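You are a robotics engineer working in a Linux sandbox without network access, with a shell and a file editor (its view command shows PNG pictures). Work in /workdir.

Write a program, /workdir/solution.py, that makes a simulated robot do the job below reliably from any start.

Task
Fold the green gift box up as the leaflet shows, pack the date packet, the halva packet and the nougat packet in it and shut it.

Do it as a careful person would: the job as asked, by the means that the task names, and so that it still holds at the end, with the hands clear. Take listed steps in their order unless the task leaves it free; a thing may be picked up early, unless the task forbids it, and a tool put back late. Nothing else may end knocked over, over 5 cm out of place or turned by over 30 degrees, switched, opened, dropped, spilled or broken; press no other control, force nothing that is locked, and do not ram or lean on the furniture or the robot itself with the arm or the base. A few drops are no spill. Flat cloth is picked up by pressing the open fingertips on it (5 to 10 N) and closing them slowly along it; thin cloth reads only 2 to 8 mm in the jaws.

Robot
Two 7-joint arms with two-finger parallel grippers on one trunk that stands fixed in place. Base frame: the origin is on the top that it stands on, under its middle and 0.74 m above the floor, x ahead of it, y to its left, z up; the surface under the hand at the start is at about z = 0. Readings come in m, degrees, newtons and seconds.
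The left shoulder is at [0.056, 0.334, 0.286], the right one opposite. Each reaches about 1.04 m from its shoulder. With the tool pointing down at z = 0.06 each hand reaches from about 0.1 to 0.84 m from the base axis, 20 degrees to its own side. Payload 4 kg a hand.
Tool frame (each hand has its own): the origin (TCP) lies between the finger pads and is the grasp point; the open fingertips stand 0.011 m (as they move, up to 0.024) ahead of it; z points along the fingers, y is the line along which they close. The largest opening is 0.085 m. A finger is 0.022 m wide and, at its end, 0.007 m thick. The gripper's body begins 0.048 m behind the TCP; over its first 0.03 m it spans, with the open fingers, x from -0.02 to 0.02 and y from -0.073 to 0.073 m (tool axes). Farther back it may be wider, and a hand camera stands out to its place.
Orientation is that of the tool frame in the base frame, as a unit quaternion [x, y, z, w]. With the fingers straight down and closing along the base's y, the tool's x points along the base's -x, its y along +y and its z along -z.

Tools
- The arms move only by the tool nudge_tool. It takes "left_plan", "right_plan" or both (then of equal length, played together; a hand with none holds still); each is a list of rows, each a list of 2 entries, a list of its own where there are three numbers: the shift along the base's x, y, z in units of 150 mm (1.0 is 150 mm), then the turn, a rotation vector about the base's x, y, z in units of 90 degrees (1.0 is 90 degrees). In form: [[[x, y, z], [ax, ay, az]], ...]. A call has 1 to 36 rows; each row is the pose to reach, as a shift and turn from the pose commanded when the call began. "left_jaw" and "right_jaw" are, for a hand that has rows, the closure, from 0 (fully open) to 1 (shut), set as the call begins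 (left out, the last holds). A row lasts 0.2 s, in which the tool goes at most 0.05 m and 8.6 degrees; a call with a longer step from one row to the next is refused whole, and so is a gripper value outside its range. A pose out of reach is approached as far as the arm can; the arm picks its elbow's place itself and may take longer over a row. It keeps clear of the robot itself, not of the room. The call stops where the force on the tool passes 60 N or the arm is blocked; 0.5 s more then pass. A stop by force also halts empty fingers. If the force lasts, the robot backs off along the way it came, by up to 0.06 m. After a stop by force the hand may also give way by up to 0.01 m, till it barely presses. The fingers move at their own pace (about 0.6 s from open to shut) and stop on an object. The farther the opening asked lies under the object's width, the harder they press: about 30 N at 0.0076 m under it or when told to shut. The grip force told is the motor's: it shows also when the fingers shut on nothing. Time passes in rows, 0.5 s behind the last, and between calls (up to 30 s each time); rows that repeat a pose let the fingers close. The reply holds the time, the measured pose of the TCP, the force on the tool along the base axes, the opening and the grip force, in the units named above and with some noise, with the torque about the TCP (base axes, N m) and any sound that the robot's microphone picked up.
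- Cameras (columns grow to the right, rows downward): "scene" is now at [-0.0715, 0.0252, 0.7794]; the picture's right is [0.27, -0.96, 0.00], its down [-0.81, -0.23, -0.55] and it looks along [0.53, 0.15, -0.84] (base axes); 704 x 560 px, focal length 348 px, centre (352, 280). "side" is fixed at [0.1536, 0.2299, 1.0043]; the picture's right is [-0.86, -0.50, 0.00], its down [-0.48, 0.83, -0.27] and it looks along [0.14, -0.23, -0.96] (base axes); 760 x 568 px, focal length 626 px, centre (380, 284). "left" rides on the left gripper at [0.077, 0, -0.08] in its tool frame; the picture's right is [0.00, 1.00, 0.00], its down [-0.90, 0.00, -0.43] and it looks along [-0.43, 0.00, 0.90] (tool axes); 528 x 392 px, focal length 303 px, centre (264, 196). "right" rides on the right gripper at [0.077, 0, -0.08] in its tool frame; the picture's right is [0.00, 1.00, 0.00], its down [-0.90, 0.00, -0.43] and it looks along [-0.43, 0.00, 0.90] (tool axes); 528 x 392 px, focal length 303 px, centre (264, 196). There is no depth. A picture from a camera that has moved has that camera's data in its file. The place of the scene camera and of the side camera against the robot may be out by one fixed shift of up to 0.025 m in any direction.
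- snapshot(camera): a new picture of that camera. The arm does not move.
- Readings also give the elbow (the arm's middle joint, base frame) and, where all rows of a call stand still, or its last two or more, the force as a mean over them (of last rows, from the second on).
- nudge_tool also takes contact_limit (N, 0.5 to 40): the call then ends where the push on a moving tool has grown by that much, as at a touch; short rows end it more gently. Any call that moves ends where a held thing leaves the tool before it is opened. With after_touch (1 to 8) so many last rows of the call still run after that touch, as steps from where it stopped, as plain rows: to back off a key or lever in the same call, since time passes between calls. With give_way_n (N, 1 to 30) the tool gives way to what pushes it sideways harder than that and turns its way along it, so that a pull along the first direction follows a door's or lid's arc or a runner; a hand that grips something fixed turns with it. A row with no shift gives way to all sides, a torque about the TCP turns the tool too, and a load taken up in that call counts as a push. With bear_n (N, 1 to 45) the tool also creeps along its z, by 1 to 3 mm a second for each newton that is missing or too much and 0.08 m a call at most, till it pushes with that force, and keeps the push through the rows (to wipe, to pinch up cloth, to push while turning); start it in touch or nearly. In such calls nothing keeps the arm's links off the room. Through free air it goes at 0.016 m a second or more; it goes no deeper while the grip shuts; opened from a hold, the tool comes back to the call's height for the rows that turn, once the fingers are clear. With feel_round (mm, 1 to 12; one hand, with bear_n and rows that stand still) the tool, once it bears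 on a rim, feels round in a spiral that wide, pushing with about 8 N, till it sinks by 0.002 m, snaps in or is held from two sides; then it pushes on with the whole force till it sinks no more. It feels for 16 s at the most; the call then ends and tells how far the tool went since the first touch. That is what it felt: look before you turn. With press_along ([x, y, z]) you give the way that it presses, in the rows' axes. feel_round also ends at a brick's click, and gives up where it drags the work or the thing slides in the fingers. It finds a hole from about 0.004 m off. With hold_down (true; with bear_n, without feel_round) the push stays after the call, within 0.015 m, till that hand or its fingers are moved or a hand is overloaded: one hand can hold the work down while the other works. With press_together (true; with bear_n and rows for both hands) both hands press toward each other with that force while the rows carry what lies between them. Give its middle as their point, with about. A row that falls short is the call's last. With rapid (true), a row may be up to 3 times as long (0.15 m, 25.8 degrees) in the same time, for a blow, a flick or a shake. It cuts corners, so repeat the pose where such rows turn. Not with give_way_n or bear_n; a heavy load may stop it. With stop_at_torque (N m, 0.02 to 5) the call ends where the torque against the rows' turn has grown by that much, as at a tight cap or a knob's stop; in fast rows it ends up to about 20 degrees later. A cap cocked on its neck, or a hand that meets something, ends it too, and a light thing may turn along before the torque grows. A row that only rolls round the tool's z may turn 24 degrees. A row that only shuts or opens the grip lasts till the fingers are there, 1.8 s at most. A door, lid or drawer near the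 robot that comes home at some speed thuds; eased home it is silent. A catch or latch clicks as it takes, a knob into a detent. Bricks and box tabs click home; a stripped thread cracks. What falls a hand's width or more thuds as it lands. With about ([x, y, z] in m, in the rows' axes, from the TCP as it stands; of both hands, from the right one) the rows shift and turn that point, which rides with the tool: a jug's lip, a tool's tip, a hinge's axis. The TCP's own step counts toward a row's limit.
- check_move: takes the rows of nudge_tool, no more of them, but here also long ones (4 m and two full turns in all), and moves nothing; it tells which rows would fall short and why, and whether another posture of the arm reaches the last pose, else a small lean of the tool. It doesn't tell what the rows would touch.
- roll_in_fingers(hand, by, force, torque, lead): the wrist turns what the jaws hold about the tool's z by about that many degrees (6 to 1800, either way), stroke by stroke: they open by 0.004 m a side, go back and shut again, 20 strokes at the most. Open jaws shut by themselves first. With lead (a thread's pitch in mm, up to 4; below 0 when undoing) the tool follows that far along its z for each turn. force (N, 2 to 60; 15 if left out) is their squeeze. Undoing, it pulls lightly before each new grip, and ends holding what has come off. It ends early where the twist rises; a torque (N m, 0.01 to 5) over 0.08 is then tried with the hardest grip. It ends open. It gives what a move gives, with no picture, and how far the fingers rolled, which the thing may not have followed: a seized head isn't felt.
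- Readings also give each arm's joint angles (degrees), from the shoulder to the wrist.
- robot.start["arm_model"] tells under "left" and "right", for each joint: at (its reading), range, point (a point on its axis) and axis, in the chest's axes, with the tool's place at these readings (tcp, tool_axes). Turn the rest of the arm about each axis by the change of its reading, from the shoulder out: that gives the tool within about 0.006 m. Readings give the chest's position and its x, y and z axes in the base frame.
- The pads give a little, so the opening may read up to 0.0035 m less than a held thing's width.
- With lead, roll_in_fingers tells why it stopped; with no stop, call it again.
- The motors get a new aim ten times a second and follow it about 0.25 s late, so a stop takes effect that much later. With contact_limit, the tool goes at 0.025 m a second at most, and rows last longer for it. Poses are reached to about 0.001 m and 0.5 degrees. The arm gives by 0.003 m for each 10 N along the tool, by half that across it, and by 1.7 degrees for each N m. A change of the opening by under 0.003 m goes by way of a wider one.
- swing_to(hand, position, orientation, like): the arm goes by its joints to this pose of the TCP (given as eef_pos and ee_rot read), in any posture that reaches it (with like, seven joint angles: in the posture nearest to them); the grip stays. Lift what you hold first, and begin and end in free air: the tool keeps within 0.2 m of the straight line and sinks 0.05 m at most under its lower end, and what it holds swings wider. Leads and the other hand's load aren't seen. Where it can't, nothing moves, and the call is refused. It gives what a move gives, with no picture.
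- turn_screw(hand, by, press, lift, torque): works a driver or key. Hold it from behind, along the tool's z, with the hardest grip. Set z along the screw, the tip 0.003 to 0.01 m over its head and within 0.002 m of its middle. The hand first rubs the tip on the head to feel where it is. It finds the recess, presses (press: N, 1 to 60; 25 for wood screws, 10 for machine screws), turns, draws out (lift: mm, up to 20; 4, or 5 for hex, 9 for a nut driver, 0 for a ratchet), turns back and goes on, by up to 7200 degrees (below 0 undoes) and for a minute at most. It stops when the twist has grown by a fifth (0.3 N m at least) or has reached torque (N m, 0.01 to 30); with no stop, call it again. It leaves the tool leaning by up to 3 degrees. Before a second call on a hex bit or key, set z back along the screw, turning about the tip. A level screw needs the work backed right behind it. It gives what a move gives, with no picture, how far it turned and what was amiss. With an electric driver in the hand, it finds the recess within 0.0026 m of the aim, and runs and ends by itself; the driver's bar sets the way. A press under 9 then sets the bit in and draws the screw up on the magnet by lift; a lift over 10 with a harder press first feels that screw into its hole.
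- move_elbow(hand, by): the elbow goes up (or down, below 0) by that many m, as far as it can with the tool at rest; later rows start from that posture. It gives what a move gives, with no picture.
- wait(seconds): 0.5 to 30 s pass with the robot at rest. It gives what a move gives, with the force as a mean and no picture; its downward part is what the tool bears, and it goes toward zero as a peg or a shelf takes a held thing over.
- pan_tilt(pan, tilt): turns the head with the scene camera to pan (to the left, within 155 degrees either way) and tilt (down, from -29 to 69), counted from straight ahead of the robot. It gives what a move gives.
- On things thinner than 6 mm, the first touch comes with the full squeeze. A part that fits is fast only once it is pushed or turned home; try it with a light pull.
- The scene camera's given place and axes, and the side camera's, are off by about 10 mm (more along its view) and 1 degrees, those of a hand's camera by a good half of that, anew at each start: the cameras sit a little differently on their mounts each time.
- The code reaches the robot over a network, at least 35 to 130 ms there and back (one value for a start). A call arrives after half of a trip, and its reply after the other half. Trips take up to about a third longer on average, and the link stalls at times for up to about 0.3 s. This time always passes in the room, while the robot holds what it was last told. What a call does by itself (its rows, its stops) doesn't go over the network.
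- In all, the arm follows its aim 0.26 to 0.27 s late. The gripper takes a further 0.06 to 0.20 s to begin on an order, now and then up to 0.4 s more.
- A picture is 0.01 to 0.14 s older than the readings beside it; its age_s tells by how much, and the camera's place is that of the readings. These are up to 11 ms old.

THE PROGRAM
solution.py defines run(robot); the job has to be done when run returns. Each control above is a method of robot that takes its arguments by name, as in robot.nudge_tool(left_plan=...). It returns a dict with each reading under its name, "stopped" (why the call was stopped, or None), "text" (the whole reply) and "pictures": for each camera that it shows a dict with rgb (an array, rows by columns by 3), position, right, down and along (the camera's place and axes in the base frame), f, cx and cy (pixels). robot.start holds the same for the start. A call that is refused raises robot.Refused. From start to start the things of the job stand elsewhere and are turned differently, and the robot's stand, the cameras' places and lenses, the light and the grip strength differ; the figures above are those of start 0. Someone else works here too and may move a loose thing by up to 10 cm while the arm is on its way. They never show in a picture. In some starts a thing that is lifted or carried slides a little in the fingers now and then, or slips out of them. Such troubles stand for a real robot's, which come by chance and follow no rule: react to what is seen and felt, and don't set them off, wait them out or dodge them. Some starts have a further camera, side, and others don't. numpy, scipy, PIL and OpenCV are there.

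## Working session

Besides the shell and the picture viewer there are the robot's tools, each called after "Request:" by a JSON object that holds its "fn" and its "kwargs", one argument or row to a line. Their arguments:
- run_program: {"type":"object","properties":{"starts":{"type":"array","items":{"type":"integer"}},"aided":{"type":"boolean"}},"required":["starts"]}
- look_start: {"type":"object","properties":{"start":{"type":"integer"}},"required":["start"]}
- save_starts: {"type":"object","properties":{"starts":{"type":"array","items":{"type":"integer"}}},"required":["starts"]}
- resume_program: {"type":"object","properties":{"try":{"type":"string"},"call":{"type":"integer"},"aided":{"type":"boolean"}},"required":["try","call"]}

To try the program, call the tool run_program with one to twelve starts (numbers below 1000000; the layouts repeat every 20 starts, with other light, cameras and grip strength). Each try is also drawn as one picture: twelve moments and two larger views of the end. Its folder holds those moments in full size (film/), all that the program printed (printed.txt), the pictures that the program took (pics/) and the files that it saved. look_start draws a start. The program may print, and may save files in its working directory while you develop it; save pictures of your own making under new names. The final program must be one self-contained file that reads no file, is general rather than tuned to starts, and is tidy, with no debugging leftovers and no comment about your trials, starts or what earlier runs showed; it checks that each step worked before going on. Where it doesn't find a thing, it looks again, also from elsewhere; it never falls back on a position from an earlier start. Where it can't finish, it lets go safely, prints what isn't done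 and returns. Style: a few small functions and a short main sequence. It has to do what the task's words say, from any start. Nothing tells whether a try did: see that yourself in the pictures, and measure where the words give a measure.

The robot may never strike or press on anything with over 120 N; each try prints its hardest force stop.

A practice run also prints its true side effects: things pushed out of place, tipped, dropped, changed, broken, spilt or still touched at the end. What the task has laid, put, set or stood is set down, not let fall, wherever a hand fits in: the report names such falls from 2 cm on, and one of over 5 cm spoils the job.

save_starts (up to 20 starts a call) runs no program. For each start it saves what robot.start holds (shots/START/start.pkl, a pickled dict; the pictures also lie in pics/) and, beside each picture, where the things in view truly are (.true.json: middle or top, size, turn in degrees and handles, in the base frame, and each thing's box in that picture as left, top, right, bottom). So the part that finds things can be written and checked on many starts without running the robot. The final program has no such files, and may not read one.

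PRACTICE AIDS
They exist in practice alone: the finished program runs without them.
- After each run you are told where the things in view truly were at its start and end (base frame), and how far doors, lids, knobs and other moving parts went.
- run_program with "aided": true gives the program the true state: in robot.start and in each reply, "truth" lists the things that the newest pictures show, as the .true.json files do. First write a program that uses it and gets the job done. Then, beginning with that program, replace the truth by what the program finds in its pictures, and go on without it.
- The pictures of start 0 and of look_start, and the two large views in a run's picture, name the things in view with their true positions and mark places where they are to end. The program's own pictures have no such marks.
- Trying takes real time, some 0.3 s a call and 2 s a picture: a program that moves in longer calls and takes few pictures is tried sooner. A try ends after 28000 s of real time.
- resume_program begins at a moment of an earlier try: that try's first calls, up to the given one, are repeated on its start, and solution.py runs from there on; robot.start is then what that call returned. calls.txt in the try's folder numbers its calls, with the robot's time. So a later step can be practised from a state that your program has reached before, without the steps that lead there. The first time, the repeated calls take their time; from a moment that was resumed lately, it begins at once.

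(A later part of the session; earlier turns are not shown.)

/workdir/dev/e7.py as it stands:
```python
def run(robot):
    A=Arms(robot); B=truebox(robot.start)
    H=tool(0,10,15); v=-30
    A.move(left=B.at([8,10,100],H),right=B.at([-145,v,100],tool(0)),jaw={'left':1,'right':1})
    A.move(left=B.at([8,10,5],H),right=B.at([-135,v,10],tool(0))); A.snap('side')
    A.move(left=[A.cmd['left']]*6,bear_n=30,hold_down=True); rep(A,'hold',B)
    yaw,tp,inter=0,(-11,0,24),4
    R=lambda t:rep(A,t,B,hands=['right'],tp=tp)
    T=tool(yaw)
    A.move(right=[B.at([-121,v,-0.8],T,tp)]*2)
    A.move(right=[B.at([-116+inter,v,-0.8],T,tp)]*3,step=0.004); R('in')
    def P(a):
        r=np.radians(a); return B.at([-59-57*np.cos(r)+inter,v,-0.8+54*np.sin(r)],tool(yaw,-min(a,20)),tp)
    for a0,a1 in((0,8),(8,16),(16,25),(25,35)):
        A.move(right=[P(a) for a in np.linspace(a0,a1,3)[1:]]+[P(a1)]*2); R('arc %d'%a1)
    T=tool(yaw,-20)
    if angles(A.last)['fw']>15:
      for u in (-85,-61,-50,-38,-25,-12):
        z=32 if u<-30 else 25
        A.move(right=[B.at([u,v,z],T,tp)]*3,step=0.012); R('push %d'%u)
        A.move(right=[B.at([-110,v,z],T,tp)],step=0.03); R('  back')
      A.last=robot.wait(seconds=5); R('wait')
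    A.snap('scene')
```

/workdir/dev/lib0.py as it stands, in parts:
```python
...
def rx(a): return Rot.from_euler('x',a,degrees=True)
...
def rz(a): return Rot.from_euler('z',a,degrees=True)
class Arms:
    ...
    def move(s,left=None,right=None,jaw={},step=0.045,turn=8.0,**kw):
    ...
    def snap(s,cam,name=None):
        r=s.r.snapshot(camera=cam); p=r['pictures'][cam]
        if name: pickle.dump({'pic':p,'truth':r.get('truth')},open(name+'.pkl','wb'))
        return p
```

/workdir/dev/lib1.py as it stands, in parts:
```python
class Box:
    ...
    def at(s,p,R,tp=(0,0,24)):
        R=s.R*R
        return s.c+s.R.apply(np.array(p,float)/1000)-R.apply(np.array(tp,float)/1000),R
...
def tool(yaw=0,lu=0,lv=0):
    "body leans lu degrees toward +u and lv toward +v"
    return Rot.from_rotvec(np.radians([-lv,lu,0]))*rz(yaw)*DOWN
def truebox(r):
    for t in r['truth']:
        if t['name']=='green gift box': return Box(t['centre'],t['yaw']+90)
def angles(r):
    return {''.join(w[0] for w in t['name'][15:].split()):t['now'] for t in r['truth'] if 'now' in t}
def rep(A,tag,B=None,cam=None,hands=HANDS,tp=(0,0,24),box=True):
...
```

```bash
cd /workdir/dev; python3 - <<'EOF'
s=open('e7.py').read()
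s=s.replace("0,(-11,0,24),4","0,(-11,0,24),8").replace("+inter,v,-0.8+54*np.sin(r)],tool(yaw,-min(a,20)),tp)","+np.interp(a,[0,14,25,35],[inter,inter,5,4]),v,-0.8+54*np.sin(r)],tool(yaw,-np.clip(a-12,0,20)),tp)")
open('e7.py','w').write(s)
EOF
cat lib0.py lib1.py e7.py > ../solution.py
```

```text
(no output)
```

Request:
{"fn": "run_program", "kwargs": {
  "starts": [0],
  "aided": true
}}

```text
start 0: the program ran to its end; ended at 15 s after 11 calls; force stops 0; side effects: gift box is still touched; picture: runs/010_start0/film.png
truly, at the start (base frame, m): green gift box middle [0.296, 0.107, 0.002], turned -93.0 degrees; date packet middle [0.484, 0.315, 0.011], turned 0.0 degrees; green gift box inside top [0.3, 0.107, 0.003], turned -93.0 degrees; halva packet middle [0.55, -0.092, 0.01], turned -25.0 degrees; nougat packet middle [0.166, -0.127, 0.01], turned -169.0 degrees; brass thumb nut middle [0.495, -0.205, 0.007], turned 0.0 degrees; green gift box right lid wing middle [0.466, -0.01, 0.002], turned to 0.0 degrees (shut 90.0, open 0.0); tea glass middle [0.42, -0.28, 0.038], turned 0.0 degrees; green gift box right back ear middle [0.376, -0.018, 0.002], turned to 0.0 degrees (shut 90.0, open 0.0); wooden handle bar middle [0.335, -0.2, 0.007], turned 0.0 degrees; tea glass middle [0.5, -0.285, 0.038], turned 0.0 degrees; green gift box right inner wall middle [0.286, -0.084, 0.002], turned to 0.0 degrees (shut 90.0, open 0.0); green gift box right wall top middle [0.287, -0.053, 0.002], turned to 0.0 degrees (shut 90.0, open 0.0); green gift box left lid wing middle [0.477, 0.206, 0.002], turned to 0.0 degrees (shut 90.0, open 0.0); green gift box right outer wall middle [0.289, -0.02, 0.002], turned to -0.0 degrees (shut 90.0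, open 0.0); green gift box left back ear middle [0.388, 0.223, 0.002], turned to 0.0 degrees (shut 90.0, open 0.0)
truly, at the end (base frame, m): green gift box middle [0.297, 0.106, 0.002], turned -92.0 degrees; date packet middle [0.484, 0.315, 0.011], turned 0.0 degrees; halva packet middle [0.55, -0.092, 0.01], turned -25.0 degrees; nougat packet middle [0.166, -0.127, 0.01], turned -169.0 degrees; green gift box front wall middle [0.21, 0.11, 0.002], turned to 0.0 degrees (shut 90.0, open 0.0); green gift box back wall middle [0.386, 0.103, 0.002], turned to 0.0 degrees (shut 90.0, open 0.0); green gift box right front ear middle [0.206, -0.011, 0.002], turned to 0.0 degrees (shut 90.0, open 0.0); green gift box left outer wall middle [0.303, 0.234, 0.002], turned to 0.1 degrees (shut 90.0, open 0.0); green gift box left back ear middle [0.389, 0.224, 0.002], turned to 0.0 degrees (shut 90.0, open 0.0); green gift box right outer wall middle [0.292, -0.021, 0.002], turned to 0.0 degrees (shut 90.0, open 0.0); green gift box left wall top middle [0.304, 0.266, 0.002], turned to -0.0 degrees (shut 90.0, open 0.0); green gift box left front ear middle [0.216, 0.231, 0.002], turned to 0.0 degrees (shut 90.0, open 0.0); green gift box right back ear middle [0.379, -0.018, 0.002], turned to 0.0 degrees (shut 90.0, open 0.0); green gift box lid middle [0.472, 0.099, 0.002], turned to -0.0 degrees (shut 90.0, open 0.0); green gift box left inner wall middle [0.305, 0.298, 0.002], turned to -0.0 degrees (shut 90.0, open 0.0); green gift box right wall top middle [0.291, -0.054, 0.002], turned to -0.0 degrees (shut 90.0, open 0.0)
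truly, parts that move: green gift box right lid wing turns from 90 (shut) to 0 (open) degrees: 0 at the start, 0 to 0 on the way, 0 at the end; green gift box right back ear turns from 90 (shut) to 0 (open) degrees: 0 at the start, 0 to 0 on the way, 0 at the end; green gift box right inner wall turns from 90 (shut) to 0 (open) degrees: 0 at the start, 0 to 0 on the way, 0 at the end; green gift box right wall top turns from 90 (shut) to 0 (open) degrees: 0 at the start, 0 to 0 on the way, -0 at the end; green gift box left lid wing turns from 90 (shut) to 0 (open) degrees: 0 at the start, 0 to 0 on the way, 0 at the end; green gift box right outer wall turns from 90 (shut) to 0 (open) degrees: -0 at the start, -0 to -0 on the way, 0 at the end; green gift box left back ear turns from 90 (shut) to 0 (open) degrees: 0 at the start, 0 to 0 on the way, 0 at the end; green gift box front wall turns from 90 (shut) to 0 (open) degrees: 0 at the start, 0 to 12.2 on the way, 0 at the end
6 hold |  | box [0 0 2] 0 t0 l(9.0,10.3,4.2) F(-0.9,5.7,25.3) r(-134.2,-31.2,10.5) F(-0.2,0.1,0.2)
9 in |  | box [0 0 2] 0 t0 r(-116.9,-31.3,-0.2) F(-12.5,-2.1,2.2)
10 arc 8 | fw=5 | box [1 0 2] 0 t0 r(-115.3,-32.5,5.0) F(-10.8,-2.0,-0.8)
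12 arc 16 | fw=12 | box [ 1 -1  2] 1 t0 r(-113.6,-32.3,12.4) F(-11.2,-3.6,-1.3)
13 arc 25 |  | box [ 2 -1  2] 1 t0 r(-105.3,-30.4,22.3) F(0.4,-0.4,0.2)
15 arc 35 |  | box [ 1 -1  2] 1 t0 r(-101.8,-29.4,31.7) F(0.3,-0.2,-0.3)
```

```bash
cd /workdir/dev; cat > e8.py <<'EOF'
def two(B,a,b,lean=0,v=0):
    "front lower edges of the two open fingers at (u,z)=a (left one) and b"
    a=np.array(a,float); b=np.array(b,float); d=(a-b)/92; m=(a+b)/2
    T=rz(-np.degrees(np.arcsin(d[0])))*rx(np.degrees(np.arcsin(d[1])))*tool(0,-lean)
    return B.at([m[0],v,m[1]],T,(-11,0,11))
def run(robot):
    A=Arms(robot); B=truebox(robot.start)
    H=tool(0,12,12); tp=(-11,0,11)
    R=lambda t:rep(A,t,B,hands=['right'],tp=tp)
    A.move(left=B.at([15,0,100],H),right=two(B,(-145,100),(-145,100)),jaw={'left':1,'right':0})
    A.move(left=B.at([15,0,5],H),right=two(B,(-122,10),(-132,10))); A.snap('side')
    A.move(left=[A.cmd['left']]*6,bear_n=30,hold_down=True); rep(A,'hold',B)
    e=-116.5; z=-0.5
    def M(a,b,t,lean=0): A.move(right=[two(B,a,b,lean)]*3,step=0.006,turn=4); R(t)
    M((e-5,z),(e-15,z),'down')
    M((e+6,z),(e-6,z),'A in')
    M((e+6,7),(e-6,z),'A up')
    M((e+6,7),(e+6,z),'both')
    M((e-3,7),(e+7,z),'B in')
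    M((e-3,z),(e+7,z),'A down')
    M((e+5,z),(e+5,z),'both')
    for a,lam,inter in((12,10,5),(18,20,5),(25,30,4),(35,30,3)):
        r=np.radians(a); l=np.radians(lam); s=6
        E=np.array([-59-57.5*np.cos(r),57*np.sin(r)])-s*np.array([-np.sin(l),np.cos(l)])+inter*np.array([np.cos(l),np.sin(l)*.5])
        M(E,E,'arc %d'%a,lam)
    if angles(A.last)['fw']>15:
      for u in (-97,-85,-61,-50,-38,-25,-12):
        z=30 if u<-30 else 25
        M((u,z),(u,z),'push %d'%u,30)
        A.move(right=two(B,(-118,z-10),(-118,z-10),30),step=0.015); R('  back')
      A.last=robot.wait(seconds=5); R('wait')
    A.snap('scene')
EOF
cat lib0.py lib1.py e8.py > ../solution.py
```

```text
(no output)
```

Request:
{"fn": "run_program", "kwargs": {
  "starts": [0],
  "aided": true
}}

```text
start 0: the program ran to its end; ended at 62 s after 31 calls; force stops 0; side effects: gift box is still touched; picture: runs/011_start0/film.png
truly, at the start (base frame, m): green gift box middle [0.296, 0.107, 0.002], turned -93.0 degrees; date packet middle [0.484, 0.315, 0.011], turned 0.0 degrees; green gift box inside top [0.3, 0.107, 0.003], turned -93.0 degrees; halva packet middle [0.55, -0.092, 0.01], turned -25.0 degrees; nougat packet middle [0.166, -0.127, 0.01], turned -169.0 degrees; brass thumb nut middle [0.495, -0.205, 0.007], turned 0.0 degrees; green gift box right lid wing middle [0.466, -0.01, 0.002], turned to 0.0 degrees (shut 90.0, open 0.0); tea glass middle [0.42, -0.28, 0.038], turned 0.0 degrees; green gift box right back ear middle [0.376, -0.018, 0.002], turned to 0.0 degrees (shut 90.0, open 0.0); wooden handle bar middle [0.335, -0.2, 0.007], turned 0.0 degrees; tea glass middle [0.5, -0.285, 0.038], turned 0.0 degrees; green gift box right inner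 wall middle [0.286, -0.084, 0.002], turned to 0.0 degrees (shut 90.0, open 0.0); green gift box right wall top middle [0.287, -0.053, 0.002], turned to 0.0 degrees (shut 90.0, open 0.0); green gift box left lid wing middle [0.477, 0.206, 0.002], turned to 0.0 degrees (shut 90.0, open 0.0); green gift box right outer wall middle [0.289, -0.02, 0.002], turned to -0.0 degrees (shut 90.0, open 0.0); green gift box left back ear middle [0.388, 0.223, 0.002], turned to 0.0 degrees (shut 90.0, open 0.0)
truly, at the end (base frame, m): green gift box middle [0.296, 0.106, 0.002], turned -93.0 degrees; date packet middle [0.484, 0.315, 0.011], turned 0.0 degrees; green gift box inside top [0.3, 0.106, 0.003], turned -93.0 degrees; halva packet middle [0.55, -0.092, 0.01], turned -25.0 degrees; green gift box front wall middle [0.209, 0.11, 0.007], turned to 10.5 degrees (shut 90.0, open 0.0); green gift box back wall middle [0.385, 0.101, 0.002], turned to 0.0 degrees (shut 90.0, open 0.0); green gift box left outer wall middle [0.303, 0.233, 0.002], turned to 0.0 degrees (shut 90.0, open 0.0); green gift box left front ear middle [0.217, 0.231, 0.007], turned to -0.0 degrees (shut 90.0, open 0.0); green gift box right front ear middle [0.204, -0.011, 0.007], turned to -0.0 degrees (shut 90.0, open 0.0); green gift box left back ear middle [0.389, 0.222, 0.002], turned to 0.0 degrees (shut 90.0, open 0.0); green gift box right outer wall middle [0.29, -0.021, 0.002], turned to 0.0 degrees (shut 90.0, open 0.0); green gift box right back ear middle [0.377, -0.019, 0.002], turned to 0.0 degrees (shut 90.0, open 0.0); green gift box lid middle [0.471, 0.097, 0.002], turned to -0.0 degrees (shut 90.0, open 0.0); green gift box left wall top middle [0.305, 0.265, 0.002], turned to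 -0.0 degrees (shut 90.0, open 0.0); green gift box right wall top middle [0.288, -0.054, 0.002], turned to -0.0 degrees (shut 90.0, open 0.0); green gift box left lid wing middle [0.477, 0.205, 0.002], turned to -0.0 degrees (shut 90.0, open 0.0)
truly, parts that move: green gift box right lid wing turns from 90 (shut) to 0 (open) degrees: 0 at the start, 0 to 0 on the way, 0 at the end; green gift box right back ear turns from 90 (shut) to 0 (open) degrees: 0 at the start, 0 to 0 on the way, 0 at the end; green gift box right inner wall turns from 90 (shut) to 0 (open) degrees: 0 at the start, 0 to 0 on the way, 0 at the end; green gift box right wall top turns from 90 (shut) to 0 (open) degrees: 0 at the start, 0 to 0 on the way, -0 at the end; green gift box left lid wing turns from 90 (shut) to 0 (open) degrees: 0 at the start, 0 to 0 on the way, -0 at the end; green gift box right outer wall turns from 90 (shut) to 0 (open) degrees: -0 at the start, -0 to -0 on the way, 0 at the end; green gift box left back ear turns from 90 (shut) to 0 (open) degrees: 0 at the start, 0 to 0 on the way, 0 at the end; green gift box front wall turns from 90 (shut) to 0 (open) degrees: 0 at the start, 0 to 36.1 on the way, 10.5 at the end
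6 hold |  | box [0 0 2] 0 t0 l(16.0,0.5,4.4) F(-0.3,5.8,26.1) r(-136.5,0.3,-2.9) F(-0.2,-0.1,0.0)
8 down |  | box [0 0 2] 0 t0 r(-125.5,-0.4,0.1) F(0.0,0.2,0.4)
9 A in |  | box [0 0 2] 0 t0 r(-122.0,-0.5,0.3) F(-8.9,-1.0,1.0)
10 A up | fw=6 | box [0 0 2] 0 t0 r(-121.6,-0.5,3.3) F(-7.0,0.4,1.4)
12 both | fw=6 | box [0 0 2] 0 t0 r(-116.2,-0.1,3.5) F(-8.6,-0.1,1.2)
13 B in | fw=6 | box [0 0 2] 0 t0 r(-120.9,-0.8,3.6) F(-9.7,-0.1,0.5)
15 A down | fw=6 | box [ 0 -1  2] 0 t0 r(-120.6,-1.1,-0.2) F(-9.1,-1.4,1.3)
16 both | fw=6 | box [ 0 -1  2] 0 t0 r(-116.2,-0.9,-0.1) F(-5.7,-0.1,1.3)
18 arc 12 | fw=10 | box [ 0 -1  2] 0 t0 r(-114.6,-0.9,4.7) F(-6.6,-0.2,-2.1)
19 arc 18 | fw=16 | box [ 0 -1  2] 0 t0 r(-112.6,-0.7,10.7) F(-7.3,-0.9,-2.9)
21 arc 25 | fw=23 | box [ 0 -1  2] 0 t0 r(-109.1,-0.9,17.9) F(-5.6,-0.8,-2.6)
22 arc 35 | fw=33 | box [ 0 -1  2] 0 t0 r(-104.8,-0.6,26.7) F(-5.5,-1.0,-2.0)
24 push -97 | fw=36 | box [ 0 -1  2] 0 t0 r(-102.8,-0.7,29.4) F(-7.7,-1.7,0.1)
25   back | fw=14 | box [ 0 -1  2] 0 t0 r(-118.5,-0.1,20.2) F(0.1,-0.5,-0.5)
27 push -85 | fw=14 | box [ 0 -1  2] 0 t0 r(-85.8,-0.2,30.0) F(-0.2,0.4,0.0)
28   back | fw=12 | box [ 0 -1  2] 0 t0 r(-117.7,-0.7,19.7) F(-0.3,-0.3,0.1)
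31 push -61 | fw=11 | box [ 0 -1  2] 0 t0 r(-61.4,-0.9,29.5) F(-0.3,-0.2,-0.4)
33   back | fw=10 | box [ 0 -1  2] 0 t0 r(-119.1,-1.0,19.9) F(-0.2,-0.3,0.0)
36 push -50 | fw=10 | box [ 0 -1  2] 0 t0 r(-49.1,-0.5,29.6) F(0.1,-0.0,0.0)
38   back | fw=10 | box [ 0 -1  2] 0 t0 r(-117.2,-0.6,21.3) F(0.4,-0.3,0.3)
42 push -38 | fw=10 | box [ 0 -1  2] 0 t0 r(-37.5,0.1,30.0) F(-0.0,0.3,0.1)
43   back | fw=10 | box [ 0 -1  2] 0 t0 r(-119.8,-0.5,20.1) F(-0.1,-1.0,0.2)
48 push -25 | fw=10 | box [ 0 -1  2] 0 t0 r(-29.9,1.2,26.5) F(-8.8,-0.5,0.1)
50   back | fw=10 | box [ 0 -1  2] 0 t0 r(-119.1,-0.1,15.1) F(0.8,0.5,-1.0)
54 push -12 | fw=10 | box [ 0 -1  2] 0 t0 r(-22.7,3.2,27.6) F(-18.2,-2.0,1.2)
56   back | fw=10 | box [ 0 -1  2] 0 t0 r(-118.8,0.2,15.0) F(0.6,-0.3,0.0)
62 wait | fw=10 | box [ 0 -1  2] 0 t0 r(-118.4,0.1,15.0) F(0.1,-0.1,0.0)
```

```bash
cd /workdir/dev; python3 - <<'EOF'
s=open('e8.py').read()
s=s[:s.index('def run')]+'''def run(robot):
    A=Arms(robot); B=truebox(robot.start)
    H=tool(180,15,0); tp=(-11,0,11)
    R=lambda t:rep(A,t,B,hands=['right'],tp=tp,box=False)
    A.move(left=[B.at([25,50,200],tool(90)),B.at([25,0,100],H)],right=two(B,(-145,100),(-145,100)),jaw={'left':1,'right':0})
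    A.move(left=B.at([25,0,5],H),right=two(B,(-122,10),(-132,10))); A.snap('side')
    A.move(left=[A.cmd['left']]*6,bear_n=30,hold_down=True); rep(A,'hold',B)
    e=-116.5; z=-0.5
    W=[two(B,*ab) for ab in [((e-5,z),(e-15,z)),((e+6,z),(e-6,z)),((e+6,7),(e-6,z)),((e+6,7),(e+6,z)),((e-3,7),(e+7,z)),((e-3,z),(e+7,z)),((e+5,z),(e+5,z))]]
    for a,lam,inter in((12,10,5),(18,20,5),(25,30,4),(35,30,3),(45,30,3),(55,30,3)):
        r=np.radians(a); l=np.radians(lam); s=6+max(0,a-35)*.4
        E=np.array([-59-57.5*np.cos(r),57*np.sin(r)])-s*np.array([-np.sin(l),np.cos(l)])+inter*np.array([np.cos(l),np.sin(l)*.5])
        W.append(two(B,E,E,lam))
    A.move(right=W,step=0.006,turn=4); R('55')
    def Q(a,r=42,off=1.5):
        t=np.radians(a); E=(-59-r*np.cos(t)-off*np.sin(t),1.5+r*np.sin(t)-off*np.cos(t)); return two(B,E,E,35)
    a0=55
    for a,hold in((90,0),(90,5),(120,0),(120,5),(150,0)):
        A.move(right=[Q(x) for x in np.linspace(a0,a,5)[1:]]+[Q(a)],step=0.02); R('push %d'%a)
        if hold: A.last=robot.wait(seconds=hold); R(' held')
        a0=a-50
        A.move(right=[Q(x) for x in np.linspace(a,a0,4)[1:]],step=0.02); R(' back')
        for t in (2,6):
            A.last=robot.wait(seconds=t); R(' wait')
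    A.last=robot.wait(seconds=20); R(' wait')
    A.snap('scene')
'''
open('e9.py','w').write(s)
EOF
cat lib0.py lib1.py e9.py > ../solution.py
```

```text
(no output)
```

Request:
{"fn": "run_program", "kwargs": {
  "starts": [0],
  "aided": true
}}

```text
start 0: the program ran to its end; ended at 108 s after 29 calls; force stops 0; side effects: gift box is still touched; gift box front is still touched; picture: runs/012_start0/film.png
truly, at the start (base frame, m): green gift box middle [0.296, 0.107, 0.002], turned -93.0 degrees; date packet middle [0.484, 0.315, 0.011], turned 0.0 degrees; green gift box inside top [0.3, 0.107, 0.003], turned -93.0 degrees; halva packet middle [0.55, -0.092, 0.01], turned -25.0 degrees; nougat packet middle [0.166, -0.127, 0.01], turned -169.0 degrees; brass thumb nut middle [0.495, -0.205, 0.007], turned 0.0 degrees; green gift box right lid wing middle [0.466, -0.01, 0.002], turned to 0.0 degrees (shut 90.0, open 0.0); tea glass middle [0.42, -0.28, 0.038], turned 0.0 degrees; green gift box right back ear middle [0.376, -0.018, 0.002], turned to 0.0 degrees (shut 90.0, open 0.0); wooden handle bar middle [0.335, -0.2, 0.007], turned 0.0 degrees; tea glass middle [0.5, -0.285, 0.038], turned 0.0 degrees; green gift box right inner wall middle [0.286, -0.084, 0.002], turned to 0.0 degrees (shut 90.0, open 0.0); green gift box right wall top middle [0.287, -0.053, 0.002], turned to 0.0 degrees (shut 90.0, open 0.0); green gift box left lid wing middle [0.477, 0.206, 0.002], turned to 0.0 degrees (shut 90.0, open 0.0); green gift box right outer wall middle [0.289, -0.02, 0.002], turned to -0.0 degrees (shut 90.0, open 0.0); green gift box left back ear middle [0.388, 0.223, 0.002], turned to 0.0 degrees (shut 90.0,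 open 0.0)
truly, at the end (base frame, m): green gift box middle [0.297, 0.106, 0.002], turned -93.0 degrees; date packet middle [0.484, 0.315, 0.011], turned 0.0 degrees; green gift box inside top [0.301, 0.106, 0.003], turned -93.0 degrees; halva packet middle [0.55, -0.092, 0.01], turned -25.0 degrees; nougat packet middle [0.166, -0.127, 0.01], turned -169.0 degrees; green gift box front wall middle [0.242, 0.109, 0.03], turned to 98.8 degrees (shut 90.0, open 0.0); green gift box back wall middle [0.385, 0.102, 0.002], turned to 0.0 degrees (shut 90.0, open 0.0); green gift box left front ear middle [0.248, 0.23, 0.029], turned to -0.5 degrees (shut 90.0, open 0.0); green gift box right front ear middle [0.236, -0.012, 0.029], turned to -0.5 degrees (shut 90.0, open 0.0); green gift box left outer wall middle [0.303, 0.233, 0.002], turned to 0.0 degrees (shut 90.0, open 0.0); green gift box left back ear middle [0.389, 0.223, 0.002], turned to 0.0 degrees (shut 90.0, open 0.0); green gift box right outer wall middle [0.29, -0.021, 0.002], turned to 0.0 degrees (shut 90.0, open 0.0); green gift box right back ear middle [0.377, -0.019, 0.002], turned to 0.0 degrees (shut 90.0, open 0.0); green gift box lid middle [0.471, 0.097, 0.002], turned to -0.0 degrees (shut 90.0, open 0.0); green gift box left wall top middle [0.305, 0.266, 0.002], turned to -0.0 degrees (shut 90.0, open 0.0); green gift box right wall top middle [0.289, -0.054, 0.002], turned to -0.0 degrees (shut 90.0, open 0.0)
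truly, parts that move: green gift box right lid wing turns from 90 (shut) to 0 (open) degrees: 0 at the start, 0 to 0 on the way, 0 at the end; green gift box right back ear turns from 90 (shut) to 0 (open) degrees: 0 at the start, 0 to 0 on the way, 0 at the end; green gift box right inner wall turns from 90 (shut) to 0 (open) degrees: 0 at the start, 0 to 0 on the way, 0 at the end; green gift box right wall top turns from 90 (shut) to 0 (open) degrees: 0 at the start, 0 to 0 on the way, -0 at the end; green gift box left lid wing turns from 90 (shut) to 0 (open) degrees: 0 at the start, 0 to 0 on the way, 0 at the end; green gift box right outer wall turns from 90 (shut) to 0 (open) degrees: -0 at the start, -0 to -0 on the way, 0 at the end; green gift box left back ear turns from 90 (shut) to 0 (open) degrees: 0 at the start, 0 to 0 on the way, 0 at the end; green gift box front wall turns from 90 (shut) to 0 (open) degrees: 0 at the start, 0 to 140.7 on the way, 98.8 at the end
9 hold |  | box [0 0 2] 0 t0 l(26.0,0.8,5.0) F(-0.7,3.3,26.9) r(-137.0,-0.7,-2.8) F(0.2,-0.0,0.0)
15 55 | fw=54 |  r(-86.6,1.0,34.8) F(-5.3,-0.6,0.9)
17 push 90 | fw=84 |  r(-64.0,0.8,43.8) F(-4.8,-0.9,-0.9)
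18  back | fw=44 |  r(-91.7,-0.3,26.1) F(0.4,0.0,-0.4)
20  wait | fw=43 |  r(-91.9,-0.1,26.2) F(-0.2,-0.4,-0.6)
27  wait | fw=43 |  r(-91.9,-0.2,26.2) F(-0.4,-0.2,-0.5)
29 push 90 | fw=85 |  r(-63.2,0.4,43.5) F(-3.6,-1.2,-2.9)
34  held | fw=86 |  r(-62.9,0.5,43.7) F(-3.7,-1.0,-2.3)
36  back | fw=48 |  r(-93.0,-0.0,27.8) F(0.4,0.7,0.6)
38  wait | fw=48 |  r(-93.0,-0.0,28.0) F(0.1,0.0,0.2)
45  wait | fw=48 |  r(-93.0,0.1,28.1) F(0.0,-0.0,0.0)
46 push 120 | fw=115 |  r(-41.6,0.4,40.5) F(-3.3,-0.1,1.2)
48  back | fw=69 |  r(-74.9,-0.3,40.5) F(-1.3,-0.5,-0.3)
50  wait | fw=69 |  r(-75.1,-0.2,40.4) F(-0.6,0.1,-0.5)
57  wait | fw=69 |  r(-75.2,-0.2,40.4) F(-0.7,0.2,-0.8)
59 push 120 | fw=115 |  r(-41.6,0.3,40.5) F(-3.0,0.3,1.0)
64  held | fw=115 |  r(-41.4,0.2,40.5) F(-3.4,0.6,1.2)
65  back | fw=69 |  r(-75.2,-0.6,39.5) F(-0.5,0.7,0.1)
68  wait | fw=68 |  r(-75.3,-0.5,39.9) F(-0.5,-0.4,-0.6)
75  wait | fw=68 |  r(-75.3,-0.5,39.9) F(-0.7,-0.5,-0.5)
76 push 150 | fw=141 lfe=-11 rfe=-11 |  r(-26.9,0.6,28.3) F(-7.4,-2.2,7.9)
78  back | fw=99 lfe=-0 rfe=-0 |  r(-53.5,-0.1,42.4) F(-1.2,-0.4,0.6)
80  wait | fw=99 lfe=-0 rfe=-0 |  r(-53.4,-0.1,42.4) F(-1.8,-0.4,0.9)
87  wait | fw=99 lfe=-0 rfe=-0 |  r(-53.4,-0.1,42.4) F(-1.6,-0.5,0.8)
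107  wait | fw=99 lfe=-0 rfe=-0 |  r(-53.3,-0.0,42.4) F(-1.5,-0.5,0.9)
```

```bash
cd /workdir/dev; python3 - <<'EOF'
s=open('e9.py').read()
s=s[:s.index('    a0=55')]+'''    a0=55
    for a,hold in((110,0),(130,0),(130,8),(145,0),(160,0),(175,0),(175,8)):
        A.move(right=[Q(x) for x in np.linspace(a0,a,5)[1:]]+[Q(a)],step=0.025); R('push %d'%a)
        if hold: A.last=robot.wait(seconds=hold); R(' held')
        a0=45
        A.move(right=[Q(x) for x in np.linspace(a,a0,5)[1:]],step=0.03); R(' back')
        A.last=robot.wait(seconds=2); R(' wait')
    A.last=robot.wait(seconds=10); R(' wait')
    A.snap('scene')
'''
s=s.replace("return two(B,E,E,35)","return two(B,E,E,35-max(0,a-120)*.3)")
open('e10.py','w').write(s)
EOF
cat lib0.py lib1.py e10.py > ../solution.py
```

```text
(no output)
```

Request:
{"fn": "run_program", "kwargs": {
  "starts": [0],
  "aided": true
}}

```text
start 0: the program ran to its end; ended at 84 s after 30 calls; force stops 0; side effects: gift box is still touched; picture: runs/013_start0/film.png
truly, at the start (base frame, m): green gift box middle [0.296, 0.107, 0.002], turned -93.0 degrees; date packet middle [0.484, 0.315, 0.011], turned 0.0 degrees; green gift box inside top [0.3, 0.107, 0.003], turned -93.0 degrees; halva packet middle [0.55, -0.092, 0.01], turned -25.0 degrees; nougat packet middle [0.166, -0.127, 0.01], turned -169.0 degrees; brass thumb nut middle [0.495, -0.205, 0.007], turned 0.0 degrees; green gift box right lid wing middle [0.466, -0.01, 0.002], turned to 0.0 degrees (shut 90.0, open 0.0); tea glass middle [0.42, -0.28, 0.038], turned 0.0 degrees; green gift box right back ear middle [0.376, -0.018, 0.002], turned to 0.0 degrees (shut 90.0, open 0.0); wooden handle bar middle [0.335, -0.2, 0.007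], turned 0.0 degrees; tea glass middle [0.5, -0.285, 0.038], turned 0.0 degrees; green gift box right inner wall middle [0.286, -0.084, 0.002], turned to 0.0 degrees (shut 90.0, open 0.0); green gift box right wall top middle [0.287, -0.053, 0.002], turned to 0.0 degrees (shut 90.0, open 0.0); green gift box left lid wing middle [0.477, 0.206, 0.002], turned to 0.0 degrees (shut 90.0, open 0.0); green gift box right outer wall middle [0.289, -0.02, 0.002], turned to -0.0 degrees (shut 90.0, open 0.0); green gift box left back ear middle [0.388, 0.223, 0.002], turned to 0.0 degrees (shut 90.0, open 0.0)
truly, at the end (base frame, m): green gift box middle [0.297, 0.106, 0.002], turned -93.0 degrees; date packet middle [0.484, 0.315, 0.011], turned 0.0 degrees; green gift box inside top [0.301, 0.106, 0.003], turned -93.0 degrees; halva packet middle [0.55, -0.092, 0.01], turned -25.0 degrees; nougat packet middle [0.166, -0.127, 0.01], turned -169.0 degrees; green gift box front wall middle [0.241, 0.109, 0.03], turned to 95.6 degrees (shut 90.0, open 0.0); green gift box back wall middle [0.385, 0.102, 0.002], turned to 0.0 degrees (shut 90.0, open 0.0); green gift box left front ear middle [0.229, 0.224, 0.031], turned to -43.0 degrees (shut 90.0, open 0.0); green gift box right front ear middle [0.217, -0.004, 0.031], turned to -43.0 degrees (shut 90.0, open 0.0); green gift box left outer wall middle [0.303, 0.234, 0.002], turned to 0.0 degrees (shut 90.0, open 0.0); green gift box left back ear middle [0.39, 0.223, 0.002], turned to 0.0 degrees (shut 90.0, open 0.0); green gift box right outer wall middle [0.29, -0.021, 0.002], turned to 0.0 degrees (shut 90.0, open 0.0); green gift box right back ear middle [0.377, -0.019, 0.002], turned to 0.0 degrees (shut 90.0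, open 0.0); green gift box lid middle [0.471, 0.097, 0.002], turned to -0.0 degrees (shut 90.0, open 0.0); green gift box left wall top middle [0.305, 0.266, 0.002], turned to -0.0 degrees (shut 90.0, open 0.0); green gift box right wall top middle [0.289, -0.053, 0.002], turned to -0.0 degrees (shut 90.0, open 0.0)
truly, parts that move: green gift box right lid wing turns from 90 (shut) to 0 (open) degrees: 0 at the start, 0 to 0 on the way, 0 at the end; green gift box right back ear turns from 90 (shut) to 0 (open) degrees: 0 at the start, 0 to 0 on the way, 0 at the end; green gift box right inner wall turns from 90 (shut) to 0 (open) degrees: 0 at the start, 0 to 0 on the way, 0 at the end; green gift box right wall top turns from 90 (shut) to 0 (open) degrees: 0 at the start, 0 to 0 on the way, -0 at the end; green gift box left lid wing turns from 90 (shut) to 0 (open) degrees: 0 at the start, 0 to 0 on the way, -0 at the end; green gift box right outer wall turns from 90 (shut) to 0 (open) degrees: -0 at the start, -0 to -0 on the way, 0 at the end; green gift box left back ear turns from 90 (shut) to 0 (open) degrees: 0 at the start, 0 to 0 on the way, 0 at the end; green gift box front wall turns from 90 (shut) to 0 (open) degrees: 0 at the start, 0 to 160.5 on the way, 95.6 at the end
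9 hold |  | box [0 0 2] 0 t0 l(26.0,0.8,5.0) F(-0.7,3.3,26.9) r(-137.0,-0.7,-2.8) F(0.2,-0.0,0.0)
15 55 | fw=54 |  r(-86.6,1.0,34.8) F(-5.3,-0.6,0.9)
17 push 110 | fw=105 |  r(-49.1,0.8,42.8) F(-4.7,-1.0,0.1)
18  back | fw=52 |  r(-89.7,-0.4,30.5) F(0.6,0.1,-0.3)
21  wait | fw=52 |  r(-89.5,-0.2,30.7) F(0.0,-0.3,-0.1)
22 push 130 | fw=124 |  r(-36.0,1.3,36.5) F(-2.8,-1.6,0.7)
24  back | fw=62 |  r(-90.9,-0.1,29.8) F(-0.3,0.2,-0.1)
26  wait | fw=62 |  r(-90.9,-0.2,29.7) F(0.0,-0.0,0.1)
28 push 130 | fw=126 |  r(-35.0,0.3,36.2) F(-2.8,1.1,0.2)
37  held | fw=126 |  r(-34.9,0.2,36.2) F(-3.2,0.9,1.3)
38  back | fw=74 |  r(-90.4,0.5,30.0) F(0.2,0.0,-0.2)
41  wait | fw=74 |  r(-90.2,0.5,30.0) F(0.0,-0.1,-0.0)
42 push 145 | fw=137 lfe=-4 rfe=-4 |  r(-29.5,0.1,30.1) F(-6.8,-0.3,3.7)
44  back | fw=76 lfe=-1 rfe=-1 |  r(-89.8,0.1,29.2) F(1.4,0.7,1.0)
46  wait | fw=76 lfe=-1 rfe=-1 |  r(-89.9,0.1,29.5) F(0.3,-0.0,-0.0)
48 push 160 | fw=145 lfe=-21 rfe=-21 |  r(-25.9,1.1,24.8) F(-11.0,-5.2,15.4)
50  back | fw=80 lfe=-8 rfe=-8 |  r(-89.9,-0.5,30.9) F(0.1,0.1,-0.5)
52  wait | fw=80 lfe=-8 rfe=-8 |  r(-90.7,-0.5,31.1) F(-0.1,0.2,0.0)
54 push 175 | fw=152 lfe=-42 rfe=-42 |  r(-23.1,0.7,20.7) F(-11.4,-7.1,25.0)
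56  back | fw=84 lfe=-30 rfe=-30 |  r(-89.0,-1.0,31.4) F(-0.7,-0.1,-0.5)
58  wait | fw=84 lfe=-30 rfe=-30 |  r(-89.0,-0.9,31.4) F(0.1,-0.1,-0.0)
60 push 175 | fw=160 lfe=-74 rfe=-74 |  r(-20.9,0.9,15.6) F(-7.5,-4.9,17.7)
69  held | fw=160 lfe=-77 rfe=-77 |  r(-20.7,1.0,15.3) F(-7.4,-4.3,17.3)
71  back | fw=96 lfe=-43 rfe=-43 |  r(-89.1,0.2,29.8) F(0.6,-0.4,0.1)
73  wait | fw=96 lfe=-43 rfe=-43 |  r(-89.1,0.2,29.7) F(0.1,-0.1,0.0)
84  wait | fw=96 lfe=-43 rfe=-43 |  r(-89.1,0.2,29.7) F(-0.1,-0.1,-0.0)
```

```bash
cd /workdir/dev; cat > lib2.py <<'EOF'
def sind(a): return np.sin(np.radians(a))
def cosd(a): return np.cos(np.radians(a))
def tipz(w): return np.sqrt(57.5**2-(w/2-5.5)**2)-33.1
def jaw(w): return float(np.clip(1-w/85,0,1))
def sub(B,u,v,yaw):
    c=B.c+B.R.apply([u/1000,v/1000,0]); return Box(c,B.yaw+yaw)
def two(F,a,b,w,y=0,lean=0,yaw=0):
    a=np.array(a,float); b=np.array(b,float); d=(a-b)/(w+7); m=(a+b)/2
    T=rz(-np.degrees(np.arcsin(d[0])))*rx(np.degrees(np.arcsin(d[1])))*tool(yaw,-lean)
    return F.at([m[0],y,m[1]],T,(-11*cosd(yaw),0,tipz(w)))
def handover(F,L,w,y,yaw,n,h):
    e=-L; z=-0.5
    return [two(F,a,b,w,y,0,yaw) for a,b in [((e-5,z),(e-14,z)),((e+n,z),(e-5,z)),((e+n,h),(e-5,z)),((e+n,h),(e+n,z)),((e-3,h),(e+n+1,z)),((e-3,z),(e+n+1,z)),((e+n,z),(e+n,z))]]
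def carry(F,L,a,s,n,w,y,lean,yaw):
    E=np.array([-L*cosd(a),L*sind(a)])-s*np.array([-sind(lean),cosd(lean)])+n*np.array([cosd(lean),0.5*sind(lean)])
    return two(F,E,E,w,y,lean,yaw)
def onface(a,r,off=1.5): return (-r*cosd(a)-off*sind(a),1.5+r*sind(a)-off*cosd(a))
def turn(F,p,yaw0,yaw1,lu=0,lv=0):
    return [F.at(p,tool(y,lu,lv)) for y in np.linspace(yaw0,yaw1,int(abs(yaw1-yaw0)/80)+2)]
def joints(A): print('   J',np.round(A.last['left_joint angles']).astype(int),np.round(A.last['right_joint angles']).astype(int))
def press(A,h,F,p,T,tp=(0,0,24),n=25):
    A.move(**{h:F.at([p[0],p[1],6],T,tp)})
    A.move(**{h:F.at([p[0],p[1],2-n*.3],T,tp)},step=0.005)
def front(A,B):
    F=sub(B,-59,0,0); w=85; L=57.5
    R=lambda t:rep(A,t,B,tp=(0,0,24))
    H=tool(180,12,0)
    A.move(left=[B.at([25,50,200],tool(90)),B.at([22,0,60],H)],right=two(F,(-L-25,60),(-L-25,60),w),jaw={'left':1,'right':0})
    A.move(right=two(F,(-L-5,8),(-L-14,8),w)); A.snap('side')
    press(A,'left',B,(22,0),H); R('hold'); joints(A)
    W=handover(F,L,w,0,0,6,7)+[carry(F,L,a,6+max(0,a-35)*.4,n,w,0,l,0) for a,l,n in((12,4,7),(18,8,7),(25,12,6),(35,15,5),(45,15,4),(55,15,3))]
    A.move(right=W,step=0.008,turn=4); R('55')
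    Q=lambda a:two(F,onface(a,42),onface(a,42),w,0,15)
    A.move(right=[Q(a) for a in (75,95,115,137)],step=0.02); R('over'); joints(A)
    A.last=A.r.wait(seconds=20); R('held')
    A.move(right=[Q(a) for a in (115,95,70)]+[two(F,(-25,80),(-25,80),w)],step=0.03); R('free')
EOF
cat > e11.py <<'EOF'
def back(A,B):
    F=sub(B,59,0,180); w=85; L=223.5
    R=lambda t:rep(A,t,B,tp=(0,0,24))
    A.move(left=B.at([22,0,110],tool(180,12,0)))
    H=tool(0,0,10)
    A.move(left=turn(B,[0,60,110],180,0)+[B.at([0,50,30],H)],right=[B.at([-60,-150,150],tool(0)),B.at([150,-150,150],tool(0)),two(F,(-L-5,80),(-L-14,80),w,20,0,180),two(F,(-L-5,8),(-L-14,8),w,20,0,180)]); A.snap('side')
    press(A,'left',B,(0,50),H); R('hold'); joints(A)
    A.move(right=handover(F,L,w,20,180,4,14),step=0.008,turn=4); R('handover')
    for aa in (((7,4,3),(12,8,3),(18,12,3)),((25,15,3),(35,15,2)),((45,15,2),(55,15,1)),((65,15,1),(75,15,1))):
        A.move(right=[carry(F,L,a,14,n,w,20,l,180) for a,l,n in aa],step=0.025); R('arc %d'%aa[-1][0])
    A.move(right=[carry(F,L,a,14,0,w,20,15,180) for a in (65,55,45,35)],step=0.04); R('back'); joints(A)
    A.snap('scene')
def run(robot):
    A=Arms(robot); B=truebox(robot.start)
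    front(A,B); back(A,B)
EOF
cat lib0.py lib1.py lib2.py e11.py > ../solution.py
```

```text
(no output)
```

Request:
{"fn": "run_program", "kwargs": {
  "starts": [0],
  "aided": true
}}

```text
start 0: the program ran to its end; ended at 59 s after 21 calls; force stops 0; side effects: gift box is still touched; gift box flap is still touched; picture: runs/014_start0/film.png
truly, at the start (base frame, m): green gift box middle [0.296, 0.107, 0.002], turned -93.0 degrees; date packet middle [0.484, 0.315, 0.011], turned 0.0 degrees; green gift box inside top [0.3, 0.107, 0.003], turned -93.0 degrees; halva packet middle [0.55, -0.092, 0.01], turned -25.0 degrees; nougat packet middle [0.166, -0.127, 0.01], turned -169.0 degrees; brass thumb nut middle [0.495, -0.205, 0.007], turned 0.0 degrees; green gift box right lid wing middle [0.466, -0.01, 0.002], turned to 0.0 degrees (shut 90.0, open 0.0); tea glass middle [0.42, -0.28, 0.038], turned 0.0 degrees; green gift box right back ear middle [0.376, -0.018, 0.002], turned to 0.0 degrees (shut 90.0, open 0.0); wooden handle bar middle [0.335, -0.2, 0.007], turned 0.0 degrees; tea glass middle [0.5, -0.285, 0.038], turned 0.0 degrees; green gift box right inner wall middle [0.286, -0.084, 0.002], turned to 0.0 degrees (shut 90.0, open 0.0); green gift box right wall top middle [0.287, -0.053, 0.002], turned to 0.0 degrees (shut 90.0, open 0.0); green gift box left lid wing middle [0.477, 0.206, 0.002], turned to 0.0 degrees (shut 90.0, open 0.0); green gift box right outer wall middle [0.289, -0.02, 0.002], turned to -0.0 degrees (shut 90.0, open 0.0); green gift box left back ear middle [0.388, 0.223, 0.002], turned to 0.0 degrees (shut 90.0, open 0.0)
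truly, at the end (base frame, m): green gift box middle [0.297, 0.106, 0.002], turned -93.0 degrees; date packet middle [0.484, 0.315, 0.011], turned 0.0 degrees; green gift box inside top [0.301, 0.105, 0.003], turned -93.0 degrees; halva packet middle [0.55, -0.092, 0.01], turned -25.0 degrees; nougat packet middle [0.166, -0.127, 0.01], turned -169.0 degrees; green gift box tuck flap middle [0.517, 0.093, 0.115], turned to 1.8 degrees (shut 90.0, open 0.0); green gift box left outer wall middle [0.305, 0.233, 0.002], turned to 0.1 degrees (shut 90.0, open 0.0); green gift box front wall middle [0.232, 0.109, 0.03], turned to 78.1 degrees (shut 90.0, open 0.0); green gift box left front ear middle [0.24, 0.23, 0.029], turned to 0.0 degrees (shut 90.0, open 0.0); green gift box back wall middle [0.382, 0.101, 0.015], turned to 28.5 degrees (shut 90.0, open 0.0); green gift box left wall top middle [0.306, 0.265, 0.002], turned to -0.0 degrees (shut 90.0, open 0.0); green gift box left back ear middle [0.387, 0.222, 0.015], turned to 0.0 degrees (shut 90.0, open 0.0); green gift box lid middle [0.452, 0.097, 0.064], turned to 9.0 degrees (shut 90.0, open 0.0); green gift box left inner wall middle [0.308, 0.297, 0.002], turned to -0.0 degrees (shut 90.0, open 0.0); green gift box right lid wing middle [0.447, -0.012, 0.065], turned to 0.0 degrees (shut 90.0, open 0.0); box leaflet middle [0.704, 0.091, 0.143], turned -87.0 degrees
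truly, parts that move: green gift box right lid wing turns from 90 (shut) to 0 (open) degrees: 0 at the start, 0 to 0 on the way, 0 at the end; green gift box right back ear turns from 90 (shut) to 0 (open) degrees: 0 at the start, 0 to 0 on the way, 0 at the end; green gift box right inner wall turns from 90 (shut) to 0 (open) degrees: 0 at the start, 0 to 0 on the way, 0 at the end; green gift box right wall top turns from 90 (shut) to 0 (open) degrees: 0 at the start, 0 to 0 on the way, -0 at the end; green gift box left lid wing turns from 90 (shut) to 0 (open) degrees: 0 at the start, 0 to 0 on the way, 0 at the end; green gift box right outer wall turns from 90 (shut) to 0 (open) degrees: -0 at the start, -0 to 0.2 on the way, 0.2 at the end; green gift box left back ear turns from 90 (shut) to 0 (open) degrees: 0 at the start, 0 to 0 on the way, 0 at the end; green gift box front wall turns from 90 (shut) to 0 (open) degrees: 0 at the start, 0 to 131.7 on the way, 78.1 at the end
9 hold |  | box [0 0 2] 0 t0 l(23.7,0.3,4.7) F(-1.3,4.2,21.8) r(-136.1,0.4,-4.8) F(0.0,-0.4,-0.2)
   J [ 21  41 -19 115  10  36 -44] [ 64  45 -20 104  25  35  72]
14 55 | fw=51 | box [ 3 -1  2] 0 t0 l(26.3,-0.5,4.5) F(1.9,1.7,20.7) r(-97.5,0.7,19.4) F(-7.0,-0.9,2.4)
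15 over | fw=131 | box [ 3 -1  2] 0 t0 l(26.3,-0.5,4.5) F(2.1,2.3,20.7) r(-38.0,1.1,16.9) F(-3.1,0.6,3.2)
   J [ 21  41 -19 115  11  36 -43] [ 70  42  -9 104  36  37  71]
36 held | fw=132 | box [ 3 -1  2] 0 t0 l(26.3,-0.7,4.5) F(1.9,2.0,21.1) r(-37.6,0.8,16.6) F(-2.7,1.0,2.3)
38 free | fw=78 | box [ 3 -1  2] 0 t0 l(26.3,-0.7,4.5) F(1.8,2.0,20.9) r(-96.0,1.2,66.3) F(-0.4,0.6,-0.3)
48 hold | fw=78 | box [ 2 -1  2] 0 t0 l(-1.0,48.9,2.3) F(-1.9,3.4,30.3) r(303.1,-21.0,-5.5) F(-0.2,0.5,0.0)
   J [ -5  41 -43 139  78  18  78] [ 30  67 -19  48  20  67 126]
52 handover | bw=2 fw=78 l=3 | box [ 1 -1  2] 0 t0 l(-1.5,48.7,2.3) F(-2.2,2.1,30.5) r(294.9,-22.0,-11.7) F(7.3,0.2,0.1)
53 arc 18 | bw=10 fw=78 l=10 tf=3 | box [ 1 -1  2] 0 t0 l(-1.7,48.6,2.5) F(-1.7,2.4,30.1) r(277.7,-21.7,40.9) F(5.6,-0.9,0.3)
55 arc 35 | bw=20 fw=78 l=20 tf=5 | box [ 1 -1  2] 0 t0 l(-1.7,48.6,2.5) F(-1.0,2.5,30.8) r(243.5,-21.1,100.3) F(1.9,-0.6,-0.3)
56 arc 55 | bw=38 fw=78 l=22 tf=5 | box [ 1 -1  2] 0 t0 l(-1.7,48.6,2.5) F(-1.7,1.9,30.3) r(190.3,-20.8,155.4) F(1.5,-0.4,-0.4)
58 arc 75 | bw=60 fw=78 l=20 tf=4 | box [ 1 -1  2] 0 t0 l(-1.6,48.6,2.5) F(-1.9,2.4,31.2) r(119.4,-20.4,187.8) F(0.6,0.1,-0.9)
59 back | bw=28 fw=78 l=9 tf=2 | box [ 1 -1  2] 0 t0 l(-1.6,48.5,2.5) F(-2.5,3.0,30.1) r(245.5,-20.7,98.3) F(0.3,-0.2,-0.6)
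   J [ -5  41 -43 139  78  18  78] [ 29  67 -25  32  12  95 135]
```

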